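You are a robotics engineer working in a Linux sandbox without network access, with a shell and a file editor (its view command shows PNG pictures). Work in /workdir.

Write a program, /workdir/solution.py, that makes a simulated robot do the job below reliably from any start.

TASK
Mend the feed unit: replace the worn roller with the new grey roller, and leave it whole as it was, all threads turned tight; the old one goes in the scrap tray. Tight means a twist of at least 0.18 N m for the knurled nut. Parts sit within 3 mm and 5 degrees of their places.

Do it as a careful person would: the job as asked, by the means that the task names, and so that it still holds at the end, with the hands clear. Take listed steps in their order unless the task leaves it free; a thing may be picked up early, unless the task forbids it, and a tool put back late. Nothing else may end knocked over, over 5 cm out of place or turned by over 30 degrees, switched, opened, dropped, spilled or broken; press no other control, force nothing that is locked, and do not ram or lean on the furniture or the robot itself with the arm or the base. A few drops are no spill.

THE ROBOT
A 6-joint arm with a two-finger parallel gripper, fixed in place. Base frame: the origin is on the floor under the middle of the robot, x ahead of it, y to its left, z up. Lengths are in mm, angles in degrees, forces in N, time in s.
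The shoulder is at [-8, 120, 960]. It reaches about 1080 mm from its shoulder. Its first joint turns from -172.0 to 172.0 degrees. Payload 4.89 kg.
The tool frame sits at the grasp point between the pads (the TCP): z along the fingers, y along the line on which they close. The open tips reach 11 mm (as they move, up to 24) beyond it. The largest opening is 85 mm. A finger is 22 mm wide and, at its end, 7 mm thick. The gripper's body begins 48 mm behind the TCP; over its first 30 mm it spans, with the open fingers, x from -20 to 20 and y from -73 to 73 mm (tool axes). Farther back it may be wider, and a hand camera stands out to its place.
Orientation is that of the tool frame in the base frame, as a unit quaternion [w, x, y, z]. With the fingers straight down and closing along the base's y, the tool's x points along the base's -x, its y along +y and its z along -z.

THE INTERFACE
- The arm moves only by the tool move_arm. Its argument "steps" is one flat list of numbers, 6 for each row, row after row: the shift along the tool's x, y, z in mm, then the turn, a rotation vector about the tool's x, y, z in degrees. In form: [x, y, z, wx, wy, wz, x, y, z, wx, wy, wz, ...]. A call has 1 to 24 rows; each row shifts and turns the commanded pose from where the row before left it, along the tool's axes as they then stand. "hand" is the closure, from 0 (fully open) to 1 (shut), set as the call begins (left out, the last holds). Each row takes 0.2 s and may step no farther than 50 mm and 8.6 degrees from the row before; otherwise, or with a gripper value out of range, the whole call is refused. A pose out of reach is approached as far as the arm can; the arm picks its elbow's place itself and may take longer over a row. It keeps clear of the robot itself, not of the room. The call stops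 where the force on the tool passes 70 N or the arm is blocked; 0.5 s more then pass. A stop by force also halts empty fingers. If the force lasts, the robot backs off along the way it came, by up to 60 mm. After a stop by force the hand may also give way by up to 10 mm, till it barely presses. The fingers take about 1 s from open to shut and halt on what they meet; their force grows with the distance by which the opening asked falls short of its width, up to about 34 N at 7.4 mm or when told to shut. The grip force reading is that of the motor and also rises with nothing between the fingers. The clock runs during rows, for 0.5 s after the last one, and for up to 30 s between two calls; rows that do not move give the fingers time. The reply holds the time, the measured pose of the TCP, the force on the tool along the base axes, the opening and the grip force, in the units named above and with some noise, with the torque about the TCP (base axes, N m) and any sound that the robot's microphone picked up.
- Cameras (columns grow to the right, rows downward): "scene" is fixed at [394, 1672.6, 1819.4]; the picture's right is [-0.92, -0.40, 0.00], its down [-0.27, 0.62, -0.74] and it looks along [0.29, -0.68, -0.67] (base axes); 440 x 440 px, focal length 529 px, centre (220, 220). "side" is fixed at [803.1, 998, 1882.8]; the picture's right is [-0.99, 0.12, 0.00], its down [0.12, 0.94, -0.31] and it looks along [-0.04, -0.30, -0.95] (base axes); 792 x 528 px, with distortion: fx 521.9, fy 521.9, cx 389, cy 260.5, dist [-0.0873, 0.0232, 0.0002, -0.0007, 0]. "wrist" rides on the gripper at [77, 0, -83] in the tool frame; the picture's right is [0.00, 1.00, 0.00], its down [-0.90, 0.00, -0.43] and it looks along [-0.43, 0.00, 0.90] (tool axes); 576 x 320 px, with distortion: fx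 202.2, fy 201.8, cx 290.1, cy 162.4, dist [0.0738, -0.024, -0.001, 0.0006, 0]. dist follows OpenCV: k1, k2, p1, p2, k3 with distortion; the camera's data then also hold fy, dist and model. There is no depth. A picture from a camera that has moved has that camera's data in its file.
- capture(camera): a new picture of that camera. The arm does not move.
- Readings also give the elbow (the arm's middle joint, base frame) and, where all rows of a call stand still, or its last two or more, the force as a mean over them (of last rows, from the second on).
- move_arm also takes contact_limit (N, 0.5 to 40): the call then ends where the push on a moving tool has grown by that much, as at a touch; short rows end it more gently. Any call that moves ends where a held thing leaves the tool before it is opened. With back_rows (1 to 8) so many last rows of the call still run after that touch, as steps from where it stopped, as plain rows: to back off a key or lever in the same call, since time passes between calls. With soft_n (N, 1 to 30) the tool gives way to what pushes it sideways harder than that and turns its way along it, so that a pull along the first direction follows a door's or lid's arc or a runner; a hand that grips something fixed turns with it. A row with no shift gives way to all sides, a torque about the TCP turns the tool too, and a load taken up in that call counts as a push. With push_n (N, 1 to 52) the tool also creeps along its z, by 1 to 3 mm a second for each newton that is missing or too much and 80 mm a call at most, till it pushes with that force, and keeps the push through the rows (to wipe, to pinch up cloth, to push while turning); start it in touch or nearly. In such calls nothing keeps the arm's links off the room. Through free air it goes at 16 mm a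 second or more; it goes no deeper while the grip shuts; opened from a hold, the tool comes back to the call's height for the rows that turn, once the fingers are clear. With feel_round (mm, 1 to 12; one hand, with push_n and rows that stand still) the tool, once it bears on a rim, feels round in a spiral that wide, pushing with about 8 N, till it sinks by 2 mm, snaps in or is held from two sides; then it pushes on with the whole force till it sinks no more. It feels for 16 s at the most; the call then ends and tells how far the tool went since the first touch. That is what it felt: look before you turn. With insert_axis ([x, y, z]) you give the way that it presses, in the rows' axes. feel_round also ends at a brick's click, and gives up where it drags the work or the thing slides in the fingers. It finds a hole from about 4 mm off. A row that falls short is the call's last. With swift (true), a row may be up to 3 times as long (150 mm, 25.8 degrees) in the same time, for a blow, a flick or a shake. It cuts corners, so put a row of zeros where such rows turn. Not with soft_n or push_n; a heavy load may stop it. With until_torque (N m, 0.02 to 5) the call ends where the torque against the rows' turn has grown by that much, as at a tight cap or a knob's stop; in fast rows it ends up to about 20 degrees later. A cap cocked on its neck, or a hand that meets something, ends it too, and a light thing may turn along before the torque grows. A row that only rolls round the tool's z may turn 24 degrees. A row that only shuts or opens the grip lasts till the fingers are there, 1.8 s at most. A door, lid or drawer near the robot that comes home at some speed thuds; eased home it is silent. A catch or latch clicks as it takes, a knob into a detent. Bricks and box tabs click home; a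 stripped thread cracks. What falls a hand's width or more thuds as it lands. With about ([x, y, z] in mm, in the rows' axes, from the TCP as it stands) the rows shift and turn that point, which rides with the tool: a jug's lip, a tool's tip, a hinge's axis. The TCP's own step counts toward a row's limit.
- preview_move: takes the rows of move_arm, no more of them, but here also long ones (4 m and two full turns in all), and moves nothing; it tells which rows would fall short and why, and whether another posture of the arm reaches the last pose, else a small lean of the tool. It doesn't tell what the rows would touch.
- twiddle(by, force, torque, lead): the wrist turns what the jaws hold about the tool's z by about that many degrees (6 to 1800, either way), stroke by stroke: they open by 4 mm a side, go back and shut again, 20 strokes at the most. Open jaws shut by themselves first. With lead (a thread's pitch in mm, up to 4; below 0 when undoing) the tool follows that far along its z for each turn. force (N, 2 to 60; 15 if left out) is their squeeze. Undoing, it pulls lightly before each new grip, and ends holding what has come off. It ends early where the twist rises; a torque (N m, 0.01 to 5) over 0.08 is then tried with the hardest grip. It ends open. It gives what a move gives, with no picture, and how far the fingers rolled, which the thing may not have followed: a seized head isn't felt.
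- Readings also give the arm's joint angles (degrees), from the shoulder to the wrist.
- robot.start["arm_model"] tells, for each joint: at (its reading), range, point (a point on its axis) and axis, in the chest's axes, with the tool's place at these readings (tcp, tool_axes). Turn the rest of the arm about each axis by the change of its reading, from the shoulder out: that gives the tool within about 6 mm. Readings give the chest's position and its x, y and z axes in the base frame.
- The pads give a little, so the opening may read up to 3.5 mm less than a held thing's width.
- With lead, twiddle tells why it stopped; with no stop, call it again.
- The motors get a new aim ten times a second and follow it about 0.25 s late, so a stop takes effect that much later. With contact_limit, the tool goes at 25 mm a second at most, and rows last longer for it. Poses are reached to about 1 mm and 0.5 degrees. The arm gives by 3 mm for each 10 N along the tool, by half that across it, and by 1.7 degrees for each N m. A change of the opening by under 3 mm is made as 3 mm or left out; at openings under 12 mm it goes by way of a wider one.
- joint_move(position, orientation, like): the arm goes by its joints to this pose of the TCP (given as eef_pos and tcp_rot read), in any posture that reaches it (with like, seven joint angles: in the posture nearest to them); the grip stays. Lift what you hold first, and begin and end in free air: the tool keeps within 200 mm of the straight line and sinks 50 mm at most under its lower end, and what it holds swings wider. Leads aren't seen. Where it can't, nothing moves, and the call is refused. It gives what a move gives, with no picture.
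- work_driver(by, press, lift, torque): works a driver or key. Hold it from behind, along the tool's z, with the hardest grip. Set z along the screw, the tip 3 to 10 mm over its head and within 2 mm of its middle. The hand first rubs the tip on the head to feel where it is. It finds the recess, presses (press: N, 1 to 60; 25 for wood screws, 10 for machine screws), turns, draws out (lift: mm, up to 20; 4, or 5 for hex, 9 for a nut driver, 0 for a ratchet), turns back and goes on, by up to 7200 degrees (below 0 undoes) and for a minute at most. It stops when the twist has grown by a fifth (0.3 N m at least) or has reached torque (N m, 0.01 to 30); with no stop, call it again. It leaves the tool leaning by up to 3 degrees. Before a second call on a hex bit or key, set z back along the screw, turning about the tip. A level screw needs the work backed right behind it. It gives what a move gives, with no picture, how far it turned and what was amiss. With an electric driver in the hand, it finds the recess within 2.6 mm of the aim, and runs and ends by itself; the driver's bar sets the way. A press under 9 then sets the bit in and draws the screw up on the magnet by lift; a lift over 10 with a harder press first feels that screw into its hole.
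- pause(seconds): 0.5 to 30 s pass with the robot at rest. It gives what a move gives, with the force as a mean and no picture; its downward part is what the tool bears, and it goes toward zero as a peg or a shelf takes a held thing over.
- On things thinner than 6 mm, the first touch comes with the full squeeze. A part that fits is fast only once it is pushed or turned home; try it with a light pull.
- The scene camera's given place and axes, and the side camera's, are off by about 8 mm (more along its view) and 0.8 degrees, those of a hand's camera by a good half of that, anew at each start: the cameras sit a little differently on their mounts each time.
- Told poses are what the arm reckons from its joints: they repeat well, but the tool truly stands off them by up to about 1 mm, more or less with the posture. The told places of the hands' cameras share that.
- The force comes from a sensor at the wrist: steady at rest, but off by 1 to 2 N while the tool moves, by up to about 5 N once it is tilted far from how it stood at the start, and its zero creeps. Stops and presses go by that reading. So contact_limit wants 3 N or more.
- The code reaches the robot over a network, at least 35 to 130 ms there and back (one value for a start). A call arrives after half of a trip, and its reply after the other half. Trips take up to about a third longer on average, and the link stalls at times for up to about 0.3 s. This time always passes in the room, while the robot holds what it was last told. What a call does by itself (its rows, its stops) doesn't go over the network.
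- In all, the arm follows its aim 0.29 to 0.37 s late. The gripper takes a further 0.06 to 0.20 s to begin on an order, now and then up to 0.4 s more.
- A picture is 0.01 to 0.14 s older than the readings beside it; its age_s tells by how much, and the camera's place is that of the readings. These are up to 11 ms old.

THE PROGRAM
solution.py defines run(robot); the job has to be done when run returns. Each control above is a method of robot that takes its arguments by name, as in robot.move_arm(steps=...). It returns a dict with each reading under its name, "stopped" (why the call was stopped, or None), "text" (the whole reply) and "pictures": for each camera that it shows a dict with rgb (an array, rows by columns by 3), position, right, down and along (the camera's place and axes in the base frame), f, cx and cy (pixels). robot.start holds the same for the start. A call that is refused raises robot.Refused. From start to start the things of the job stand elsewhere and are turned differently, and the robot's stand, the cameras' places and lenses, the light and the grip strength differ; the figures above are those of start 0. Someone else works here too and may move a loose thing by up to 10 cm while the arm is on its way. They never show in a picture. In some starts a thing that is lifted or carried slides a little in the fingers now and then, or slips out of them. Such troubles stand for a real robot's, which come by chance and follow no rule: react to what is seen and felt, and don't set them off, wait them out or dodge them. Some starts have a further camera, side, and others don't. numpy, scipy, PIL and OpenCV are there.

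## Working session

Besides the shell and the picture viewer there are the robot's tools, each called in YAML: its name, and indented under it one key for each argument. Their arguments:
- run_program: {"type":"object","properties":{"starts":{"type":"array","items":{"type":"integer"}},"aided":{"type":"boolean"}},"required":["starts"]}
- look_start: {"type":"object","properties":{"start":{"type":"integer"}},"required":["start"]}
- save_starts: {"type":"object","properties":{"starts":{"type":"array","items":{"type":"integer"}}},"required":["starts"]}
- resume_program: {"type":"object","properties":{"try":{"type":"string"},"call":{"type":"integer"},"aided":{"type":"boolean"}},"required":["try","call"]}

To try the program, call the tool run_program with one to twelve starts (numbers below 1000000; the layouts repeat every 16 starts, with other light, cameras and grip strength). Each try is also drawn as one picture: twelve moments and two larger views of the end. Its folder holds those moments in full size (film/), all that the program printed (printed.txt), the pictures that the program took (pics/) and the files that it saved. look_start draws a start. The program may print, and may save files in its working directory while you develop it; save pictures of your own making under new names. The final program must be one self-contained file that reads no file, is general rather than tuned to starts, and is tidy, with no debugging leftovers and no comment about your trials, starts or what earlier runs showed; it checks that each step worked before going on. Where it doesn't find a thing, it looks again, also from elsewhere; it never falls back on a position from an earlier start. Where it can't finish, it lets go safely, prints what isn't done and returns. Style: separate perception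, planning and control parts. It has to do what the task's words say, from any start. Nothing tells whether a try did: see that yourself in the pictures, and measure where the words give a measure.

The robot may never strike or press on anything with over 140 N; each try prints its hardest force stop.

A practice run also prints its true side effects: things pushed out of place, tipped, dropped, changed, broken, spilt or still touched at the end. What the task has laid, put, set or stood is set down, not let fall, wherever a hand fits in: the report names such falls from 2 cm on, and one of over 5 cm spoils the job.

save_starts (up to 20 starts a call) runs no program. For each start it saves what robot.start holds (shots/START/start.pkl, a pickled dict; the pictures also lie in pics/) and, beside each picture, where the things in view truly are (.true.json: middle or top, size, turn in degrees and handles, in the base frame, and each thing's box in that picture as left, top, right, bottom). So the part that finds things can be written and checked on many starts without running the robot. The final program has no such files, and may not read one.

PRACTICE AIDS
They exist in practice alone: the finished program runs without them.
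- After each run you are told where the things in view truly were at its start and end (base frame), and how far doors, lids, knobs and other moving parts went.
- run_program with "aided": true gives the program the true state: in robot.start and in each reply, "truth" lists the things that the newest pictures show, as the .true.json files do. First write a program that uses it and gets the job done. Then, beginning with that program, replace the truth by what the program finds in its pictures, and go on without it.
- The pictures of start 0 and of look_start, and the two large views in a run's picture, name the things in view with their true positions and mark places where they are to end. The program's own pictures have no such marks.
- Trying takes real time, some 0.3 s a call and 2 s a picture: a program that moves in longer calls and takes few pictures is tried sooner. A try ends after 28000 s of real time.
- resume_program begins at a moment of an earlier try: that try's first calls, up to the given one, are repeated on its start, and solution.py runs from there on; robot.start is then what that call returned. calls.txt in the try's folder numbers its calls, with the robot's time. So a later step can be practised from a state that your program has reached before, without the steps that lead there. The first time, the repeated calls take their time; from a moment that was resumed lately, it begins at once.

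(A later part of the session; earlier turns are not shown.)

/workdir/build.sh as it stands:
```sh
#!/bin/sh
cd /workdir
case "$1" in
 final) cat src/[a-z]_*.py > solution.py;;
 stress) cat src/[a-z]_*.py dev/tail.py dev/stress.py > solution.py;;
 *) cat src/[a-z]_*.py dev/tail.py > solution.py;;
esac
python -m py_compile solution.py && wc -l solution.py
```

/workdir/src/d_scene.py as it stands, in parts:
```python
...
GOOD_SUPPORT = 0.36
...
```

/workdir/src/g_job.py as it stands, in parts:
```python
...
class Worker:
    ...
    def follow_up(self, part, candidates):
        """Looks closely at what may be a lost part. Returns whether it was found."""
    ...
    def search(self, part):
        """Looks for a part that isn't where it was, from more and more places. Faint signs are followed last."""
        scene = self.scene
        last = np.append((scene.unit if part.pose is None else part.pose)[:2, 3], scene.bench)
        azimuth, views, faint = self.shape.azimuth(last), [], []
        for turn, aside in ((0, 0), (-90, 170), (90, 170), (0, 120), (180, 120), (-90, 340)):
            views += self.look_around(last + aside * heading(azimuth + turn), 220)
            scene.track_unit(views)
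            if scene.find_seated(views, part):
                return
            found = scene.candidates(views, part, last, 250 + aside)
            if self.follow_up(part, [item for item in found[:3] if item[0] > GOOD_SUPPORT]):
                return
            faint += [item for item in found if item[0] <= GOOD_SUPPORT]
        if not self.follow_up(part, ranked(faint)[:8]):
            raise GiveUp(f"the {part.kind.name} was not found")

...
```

```bash
cd /workdir; grep -E 'track_unit|calibrate|> (take_off|fit|slide_unit|scrap|try_again)' runs/025_start104/log.txt | cut -c1-130; for s in 96 97 98 99 100 101 102; do echo 022 $s $(grep -E 'calibrate' runs/022_start$s/log.txt | tail -1 | grep -o '\[[^]]*\]' | head -1) $(grep track_unit runs/022_start$s/log.txt | tail -1| grep -o '\[[^]]*\]'); done; for s in 104 105 106 107 108 109 110 111; do echo 025 $s $(grep -E 'calibrate' runs/025_start$s/log.txt | tail -1 | grep -o '\[[^]]*\]' | head -1) $(grep track_unit runs/025_start$s/log.txt | tail -1| grep -o '\[[^]]*\]'); done
```

```text
  26   27.4   = calibrate  [675.1 608.3 786.4 y31.6 t0.0] [2.19, 3.9, 2.07, 0.05, -0.4, 0.32]  0.65/523 0.64/523 0.22/511 0.19/726
  51   66.5   = calibrate  [675.1 607.5 789.0 y31.5 t0.0] [0.94, 3.14, 2.05, -0.11, -0.25, 0.44]  0.64/3384 cpu 1.3
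  60   81.7  > take_off knurled nut-1
  60   81.7    > slide_unit 
  63   96.3      = track_unit  True [674.4 607.8 780.3 y32.1 t0.0]  0.58/164 0.59/164 cpu 0.1
  70  109.2     = track_unit  True [657.9 592.6 780.3 y33.6 t0.0]  0.52/167 0.53/167 cpu 0.1
  73  112.8      = track_unit  True [658.3 591.4 780.3 y33.0 t0.0]  0.69/263 0.69/263 cpu 0.1
 135  225.8  > take_off knurled nut1
 138  230.8      = track_unit  True [657.9 591.8 780.3 y33.5 t0.0]  0.56/132 0.56/132 cpu 0.1
 203  347.1  > take_off bridge plate
 206  351.2      = track_unit  True [658.4 591.4 780.3 y32.8 t0.0]  0.57/171 0.56/170 cpu 0.1
 215  366.2  > take_off brass bush
 218  370.6      = track_unit  True [658.2 591.8 780.3 y32.9 t0.0]  0.52/325 0.52/326 cpu 0.1
 227  387.7  > take_off worn roller
 230  391.8      = track_unit  True [658.1 591.4 780.3 y32.8 t0.0]  0.54/348 0.54/348 cpu 0.1
 236  404.5  > scrap worn roller
 244  417.4  > fit grey roller
 255  431.3     = track_unit  True [657.9 592.4 780.3 y33.8 t0.0]  0.52/270 0.52/270 cpu 0.1
 263  449.7   = track_unit  True [658.0 591.4 780.3 y32.8 t0.0]  0.46/373 0.46/373 cpu 0.1
 263  449.7  > fit brass bush
 275  464.1     = track_unit  True [658.3 591.9 780.3 y32.8 t0.0]  0.51/263 0.51/263 cpu 0.1
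 282  472.7   = track_unit  True [658.4 591.9 780.3 y32.6 t0.0]  0.54/342 0.55/340 cpu 0.1
 282  472.7  > fit bridge plate
 294  487.8     = track_unit  True [657.6 592.7 780.3 y34.0 t0.0]  0.53/127 0.53/127 cpu 0.1
 299  494.0   = track_unit  True [659.1 592.3 780.3 y32.9 t0.0]  0.48/175 0.50/173 cpu 0.1
 299  494.0  > fit knurled nut-1
 312  510.6     = track_unit  True [659.5 592.3 780.3 y32.9 t0.0]  0.67/153 0.67/153 cpu 0.1
 374  638.5  > fit knurled nut1
 387  653.0     = track_unit  True [653.3 593.4 780.3 y37.3 t0.0]  0.29/268 0.66/269 cpu 0.1
 390  654.5     = track_unit  True [653.9 593.3 780.3 y37.2 t0.0]  0.66/264 0.65/265 cpu 0.1
 457  786.0  > try_again knurled nut-1
 459  787.7     = track_unit  True [657.5 590.8 780.3 y39.1 t0.0]  0.45/253 0.66/245 cpu 0.1
 469  800.9   > slide_unit 
 472  805.1     = track_unit  True [657.5 592.7 780.3 y40.1 t0.0]  0.56/170 0.57/170 cpu 0.1
 481  819.8    = track_unit  True [671.5 607.2 780.3 y40.2 t0.0]  0.56/164 0.56/164 cpu 0.1
 481  819.8   > slide_unit 
 483  821.1     = track_unit  True [671.4 607.1 780.3 y40.5 t0.0]  0.55/168 0.55/168 cpu 0.1
 492  834.1    = track_unit  True [671.8 608.0 780.3 y40.0 t0.0]  0.57/172 0.57/172 cpu 0.1
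 499  844.0   = track_unit  True [672.3 607.6 780.3 y39.6 t0.0]  0.67/496 0.68/495 cpu 0.4
022 96 [580.4 523.6 773.1 y130.9 t0.0] [582.4 522.2 779.7 y129.1 t0.0]
022 97 [486.0 500.1 774.9 y167.6 t0.0] [485.7 499.7 779.6 y167.3 t0.0]
022 98 [605.2 580.9 771.5 y132.2 t0.0] [604.6 580.4 779.8 y132.4 t0.0]
022 99 [573.1 498.7 783.9 y103.3 t0.0] [571.1 499.7 780.1 y102.5 t0.0]
022 100 [592.6 499.9 779.3 y149.1 t0.0] [594.4 498.3 779.8 y147.9 t0.0]
022 101 [632.6 657.1 783.2 y20.0 t0.0] [631.1 654.5 779.3 y23.9 t0.0]
022 102 [639.7 659.7 783.4 y118.8 t0.0] [638.7 659.2 780.0 y115.7 t0.0]
025 104 [675.1 607.5 789.0 y31.5 t0.0] [672.3 607.6 780.3 y39.6 t0.0]
025 105 [702.3 474.7 783.1 y64.9 t0.0] [702.4 474.7 780.0 y64.9 t0.0]
025 106 [634.9 582.0 777.9 y153.6 t0.0] [635.0 581.7 779.2 y153.4 t0.0]
025 107 [678.2 588.3 779.1 y94.6 t0.0] [670.6 592.1 780.2 y92.1 t0.0]
025 108 [615.3 624.5 784.2 y141.0 t0.0] [614.0 623.1 779.5 y141.7 t0.0]
025 109 [633.2 651.0 777.9 y177.9 t0.0] [625.7 649.5 779.9 y-179.0 t0.0]
025 110 [647.7 501.7 772.8 y123.0 t0.0] [647.4 501.6 780.2 y122.7 t0.0]
025 111 [634.6 507.4 784.6 y117.4 t0.0] [633.8 506.2 779.8 y116.9 t0.0]
```

```bash
cd /workdir; cat src/f_control.py; sed -n 1,215p src/a_model.py
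```

```text
# ======================================================================================
# Control
# ======================================================================================

MOST_BUMPS = 4


class Mishap(Exception):
    """A step went wrong in a way that another attempt may put right."""


class GiveUp(Exception):
    """The job can't be finished."""


class Arm:
    """Moves the tool to poses in the base frame and keeps track of the commanded one."""

    def __init__(self, robot, shape):
        self.robot, self.shape, self.reply = robot, shape, robot.start
        self.aim = self.pose
        self.eye = transform(inverse(self.pose), robot.start["pictures"]["wrist"]["position"])
        self.mount = np.zeros(6)
        self.width_held = None
        self.unloaded = np.zeros(6)
        self.shut = False
        self.bumps = 0

    @property
    def pose(self):
        w, x, y, z = self.reply["tcp_rot"]
        return frame(self.reply["eef_pos"], Rotation.from_quat([x, y, z, w]).as_matrix())

    @property
    def opening(self):
        return self.reply["opening"]

    @property
    def yaw(self):
        return self.shape.split(self.pose)[0]

    @property
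    def push(self):
        """The level force on the tool, beyond what it was before the fingers shut."""
        return (self.reply["force"] - self.unloaded[:3]) * [1, 1, 0]

    @property
    def twist(self):
        """The torque that resists turning clockwise as seen from above."""
        return self.reply["moment"][2] - self.unloaded[5]

    def trust_pose(self, offset, angle):
        """Takes the measured pose for the commanded one where they differ by this much under no load."""
        differ = distance(self.pose, self.aim) > offset or angle_between(self.pose, self.aim) > angle
        if differ and np.linalg.norm(self.reply["force"]) < 10:
            self.aim = self.pose

    def call(self, rows, **options):
        """Runs up to 24 rows. Returns why they were stopped, or None."""
        try:
            self.reply = self.robot.move_arm(steps=[float(value) for row in rows for value in row], **options)
        except self.robot.Refused as refusal:
            raise Mishap(f"a move was refused ({refusal})") from refusal
        start = self.aim
        for row in rows:
            self.aim = self.aim @ frame(row[:3], rotation(row[3:]))
        stopped = self.reply["stopped"]
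        if stopped and "row's line" in stopped:
            way = unit_vector(self.aim[:3, 3] - start[:3, 3])
            self.aim = shifted(start, way * (way @ (self.pose[:3, 3] - start[:3, 3])))
        elif stopped:
            self.aim = self.pose
        self.trust_pose(8, 4)
        if self.width_held and (self.opening < self.width_held - 7 or "left the tool" in (stopped or "")):
            self.width_held = None
            raise Mishap("it slipped out of the fingers")
        return stopped

    def follow(self, poses, step, turn=8.0, rest=0, **options):
        """Goes through the poses, by at most `step` and `turn` a row. Returns why it was stopped, or None."""
        poses = [self.aim] + list(poses)
        along = np.cumsum([0] + [max(distance(a, b) / step, self.shape.turn_between(a, b) / turn, 1e-6)
                               for a, b in zip(poses, poses[1:])])
        rows, reached = [], self.aim
        for at in np.linspace(0, along[-1], int(np.ceil(along[-1])) + 1)[1:]:
            piece = min(np.searchsorted(along, at), len(along) - 1) - 1
            share = (at - along[piece]) / (along[piece + 1] - along[piece])
            change = inverse(reached) @ self.shape.blend(poses[piece], poses[piece + 1], [share])[0]
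            rows.append(np.round(np.append(change[:3, 3], rotation_vector(change[:3, :3])), 1))
            reached = reached @ frame(rows[-1][:3], rotation(rows[-1][3:]))
        rows += [np.zeros(6)] * rest
        for first in range(0, len(rows), 24):
            stopped = self.call(rows[first:first + 24], **options)
            if stopped:
                return stopped
        return None

    def move(self, poses, step, turn=8.0):
        """Goes through the poses in free air and comes to rest. Once it has met something, it always feels its way."""
        options = {"contact_limit": 15.0} if self.bumps else {}
        stopped = self.follow(poses, step, turn, rest=1, swift=turn > 8.0, **options)
        self.trust_pose(3.5, 1.5)
        if stopped or distance(self.pose, poses[-1]) > 6:
            self.bumps += 1
            raise (Mishap if self.bumps < MOST_BUMPS else GiveUp)("the hand didn't get to its place")

    def settle(self, goal):
        """Takes out what the arm's measured pose still lacks, sideways and in angle."""
        for _ in range(2):
            askew = angle_between(self.pose, goal) > 0.45
            if gap(self.pose, goal) < 0.55 and not askew:
                break
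            self.aim = frame(np.append(self.pose[:2, 3], self.aim[2, 3]), (self.pose if askew else self.aim)[:3, :3])
            self.follow([shifted(goal, UP * (self.aim[2, 3] - goal[2, 3]))], 5.0)

    def feel_to(self, goal, step, limit=5.0):
        """Goes straight to the pose unless it meets something. Returns whether it did meet something."""
        return self.follow([goal], step, contact_limit=limit) is not None

    def feel_round(self, radius):
        """Presses down and circles till a held part finds its peg. Returns whether it was felt to."""
        stopped = self.call([np.zeros(6)] * 2, push_n=10, feel_round=radius)
        self.aim = self.pose
        return "it sank" in (stopped or "")

    def drag(self, shift):
        """Presses down on what is under the fingers and draws it along by this shift."""
        self.call([np.zeros(6)] * 2, push_n=8)
        self.aim = self.pose
        self.follow([shifted(self.aim, shift)], 3.0, push_n=8, contact_limit=15.0)
        self.aim = self.pose

    def roll(self, angle, advance=0.0, turn=22.5, **options):
        """Turns the tool clockwise, as seen from above, while it goes down by `advance`."""
        shares = np.linspace(0, 1, int(np.ceil(abs(angle) / turn)) + 1)
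        rows = np.diff(np.round(np.outer(shares, [0, 0, advance, 0, 0, angle]), 1), axis=0)
        return self.call(rows, **options)

    def open_to(self, width):
        self.width_held, self.shut = None, False
        if abs(self.opening - width) > 1.0:
            self.call([np.zeros(6)], hand=float(np.clip(1 - width / 85, 0, 1)))

    def close(self):
        self.width_held, self.shut = None, True
        self.unloaded = np.append(self.reply["force"], self.reply["moment"])
        self.call([np.zeros(6)], hand=1.0)

    def grip(self, width):
        """Shuts the fingers. Returns whether they hold something of about this width."""
        self.close()
        if abs(self.opening - width + 0.7) < 3.0:
            self.width_held = self.opening
        return self.width_held is not None

    def look(self):
        """A view whose place is reckoned from the tool's, so that what it shows agrees with where the tool goes."""
        picture = self.robot.capture(camera="wrist")["pictures"]["wrist"]
        return View(dict(picture, position=transform(self.pose, self.eye)), self.pose, self.opening, self.mount)
"""Replaces the worn roller of the feed unit with the new grey one.

The file has five parts: the geometry of the things, perception, planning, control and the job.
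Lengths are in mm, angles in degrees, forces in N and torques in N m. A pose is a 4 x 4 matrix.
"""
import copy
from contextlib import suppress
from dataclasses import dataclass, field

import cv2
import numpy as np
from scipy import ndimage
from scipy.sparse.csgraph import connected_components
from scipy.spatial import cKDTree
from scipy.spatial.transform import Rotation

# ======================================================================================
# Geometry
# ======================================================================================

UP = np.array([0.0, 0.0, 1.0])


def rotation(vector):
    return Rotation.from_rotvec(vector, degrees=True).as_matrix()


def rotation_vector(matrix):
    return Rotation.from_matrix(matrix).as_rotvec(degrees=True)


def frame(position=(0, 0, 0), axes=None):
    pose = np.eye(4)
    pose[:3, 3] = position
    if axes is not None:
        pose[:3, :3] = axes
    return pose


def upright(position, yaw=0.0):
    return frame(position, rotation(UP * yaw))


def transform(pose, points):
    return np.asarray(points, float) @ pose[:3, :3].T + pose[:3, 3]


def inverse(pose):
    return frame(-pose[:3, :3].T @ pose[:3, 3], pose[:3, :3].T)


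def shifted(pose, shift):
    return frame(pose[:3, 3] + shift, pose[:3, :3])


def unit_vector(vector):
    return vector / np.maximum(np.linalg.norm(vector, axis=-1, keepdims=True), 1e-9)


def heading(angle):
    return np.array([np.cos(np.radians(angle)), np.sin(np.radians(angle)), 0.0])


def bearing(vector):
    return float(np.degrees(np.arctan2(vector[1], vector[0])))


def wrap(angle, period=360.0):
    return (angle + period / 2) % period - period / 2


def yaw_of(pose):
    return bearing(pose[:3, 0])


def tilt_of(pose):
    """The angle between a pose's z axis and the vertical, either way up."""
    return float(np.degrees(np.arccos(min(1.0, abs(pose[2, 2])))))


def gap(a, b):
    """The level distance between two poses."""
    return float(np.linalg.norm(a[:2, 3] - b[:2, 3]))


def distance(a, b):
    return float(np.linalg.norm(a[:3, 3] - b[:3, 3]))


def angle_between(a, b):
    return float(np.linalg.norm(rotation_vector(a[:3, :3] @ b[:3, :3].T)))


def ring(radius, z, x=0.0, count=36):
    angles = np.linspace(0, 2 * np.pi, count, endpoint=False)
    return np.stack([x + radius * np.cos(angles), radius * np.sin(angles), np.full(count, z)], 1)


def rounded_rectangle(length, width, corner, z):
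    angles = np.linspace(0, np.pi / 2, 5)
    points = []
    for quarter, (sx, sy) in enumerate([(1, 1), (-1, 1), (-1, -1), (1, -1)]):
        for angle in angles + quarter * np.pi / 2:
            points.append([sx * (length / 2 - corner) + corner * np.cos(angle),
                           sy * (width / 2 - corner) + corner * np.sin(angle), z])
    return np.array(points)


@dataclass
class Solid:
    """A convex body: points that span it, and the rims and holes on its flat faces.

    A rim or hole is (closed line of points, +1 on the top face or -1 on the bottom face).
    """
    hull: np.ndarray
    rims: list = field(default_factory=list)
    holes: list = field(default_factory=list)
    weight: float = 1.0

    def moved(self, x=0.0, z=0.0):
        shift = np.array([x, 0.0, z])
        return Solid(self.hull + shift, [(line + shift, side) for line, side in self.rims],
                     [(line + shift, side) for line, side in self.holes], self.weight)


def turned(profile, bore=0.0, weight=1.0):
    """A body of revolution from (radius, z) pairs, the same at both ends."""
    hull = np.vstack([ring(r, side * z) for r, z in profile for side in (1, -1)])
    radius, top = max(profile, key=lambda pair: pair[1])
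    return Solid(hull, [(ring(radius, side * top), side) for side in (1, -1)],
                 [(ring(bore, side * top), side) for side in (1, -1) if bore], weight)


def slab(length, width, height, corner, holes=(), weight=1.0):
    faces = [(rounded_rectangle(length, width, corner, side * height / 2), side) for side in (1, -1)]
    bores = [(ring(r, side * height / 2, x), side) for x, r in holes for side in (1, -1)]
    return Solid(np.vstack([line for line, _ in faces]), faces, bores, weight)


@dataclass(frozen=True, eq=False)
class Kind:
    """A kind of loose part. Its frame is at its middle, with z along its bore."""
    name: str
    solids: list
    length: float
    width: float
    height: float
    colour: str
    seat: float       # height of its middle over the bench, in the assembled unit

    @property
    def hull(self):
        return np.vstack([solid.hull for solid in self.solids])

    @property
    def round(self):
        return self.length == self.width


STUD_SPACING = 52.0
STUD_TOP = 102.0
SHAFT_TOP = 96.0
BASE_TOP = 22.0
THREAD_PITCH = 1.0
THREAD_LENGTH = 6.0

ROLLER_BODY = turned([(14.5, 20.0), (17.6, 16.6), (18.1, 4.0)], bore=4.3)
NUT_HEAD = Solid(np.vstack([ring(r, z) for r, z in ((12.1, 7), (13, 6.1), (13, -1.7), (12.1, -2.6))]),
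                 [(ring(12.1, 7), 1), (ring(12.1, -2.6), -1)], [(ring(3.2, 7), 1)])
NUT_HUB = Solid(np.vstack([ring(6.8, -2.6), ring(6.8, -7)]), [(ring(6.8, -7), -1)], [(ring(3.2, -7), -1)])
NUT = Kind("knurled nut", [NUT_HEAD, NUT_HUB], 26, 26, 14, "steel", 101.0)
PLATE = Kind("bridge plate", [slab(130, 24, 9, 6, [(-STUD_SPACING, 3.8), (0, 4.2), (STUD_SPACING, 3.8)])],
             130, 24, 9, "dark", 89.5)
BUSH = Kind("brass bush", [turned([(11.0, 6.0)], bore=4.3)], 22, 22, 12, "brass", 78.0)
WORN_ROLLER = Kind("worn roller", [ROLLER_BODY], 36, 36, 40, "brown", 52.0)
GREY_ROLLER = Kind("grey roller", [ROLLER_BODY], 36, 36, 40, "dark", 52.0)
TRAY = Kind("scrap tray", [slab(126, 96, 28, 7)], 126, 96, 28, "red", 0.0)
TRAY_FLOOR = 4.0
TRAY_WALLS = [np.array([(x, y, z) for x in xs for y in ys for z in (-14, 14)]) * [side, side, 1]
              for xs, ys in (((60, 64), (-49, 49)), ((-64, 64), (45, 49))) for side in (1, -1)]

PILLAR = [Solid(np.vstack([ring(10.6, BASE_TOP), ring(8.5, BASE_TOP + 6)]), weight=0.5),
          turned([(8.0, 29.0)]).moved(z=56.0), turned([(3.0, 8.5)]).moved(z=STUD_TOP - 8.5)]
# The unit's frame lies on the bench under the shaft, with x toward a stud.
BARE_UNIT = [slab(143, 83, BASE_TOP, 1).moved(z=BASE_TOP / 2),
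             turned([(22.0, 5.0)], weight=0.3).moved(z=27.0),
             turned([(4.0, 31.0)], weight=0.5).moved(z=SHAFT_TOP - 33.0)]
BARE_UNIT += [solid.moved(x) for x in (-STUD_SPACING, STUD_SPACING) for solid in PILLAR]


def seat_offset(kind, stud=0):
    return frame((stud * STUD_SPACING, 0, kind.seat))


def unit_solids(fitted):
    """The solids of the unit with these (kind, stud) parts on it; stud is -1 or 1, or 0 for the shaft."""
    return BARE_UNIT + [solid.moved(stud * STUD_SPACING, kind.seat) for kind, stud in fitted for solid in kind.solids]


def off_upright(kind, pose):
    """The angle by which a part would have to be tipped to stand as it does in the unit; only a nut has a top."""
    return 180 - tilt_of(pose) if kind is NUT and pose[2, 2] < 0 else tilt_of(pose)


def by_its_ends(held):
    """Whether fingers close on the flat ends of a part that has this pose in the tool frame."""
    return abs(held[1, 2]) > 0.7


def grip_width(kind, held):
    return kind.height if by_its_ends(held) else kind.width


def lowest_point(kind, pose):
    return transform(pose, kind.hull)[:, 2].min()
```

```bash
cd /workdir; cp -r src src_bak5; python - <<'EOF'
import sys; sys.path.insert(0,'dev')
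p='/workdir/src/g_job.py'
s=open(p).read()
old='''            if self.follow_up(part, [item for item in found[:3] if item[0] > GOOD_SUPPORT]):
                return
            faint += [item for item in found if item[0] <= GOOD_SUPPORT]
'''
new='''            likely = [item for item in found[:3] if item[0] > GOOD_SUPPORT]
            if self.follow_up(part, likely):
                return
            if likely:
                views = []      # the part may have been moved since they were taken
            faint += [item for item in found if item[0] <= GOOD_SUPPORT]
'''
assert s.count(old)==1
open(p,'w').write(s.replace(old,new))
EOF
./build.sh
```

```text
2401 solution.py
```

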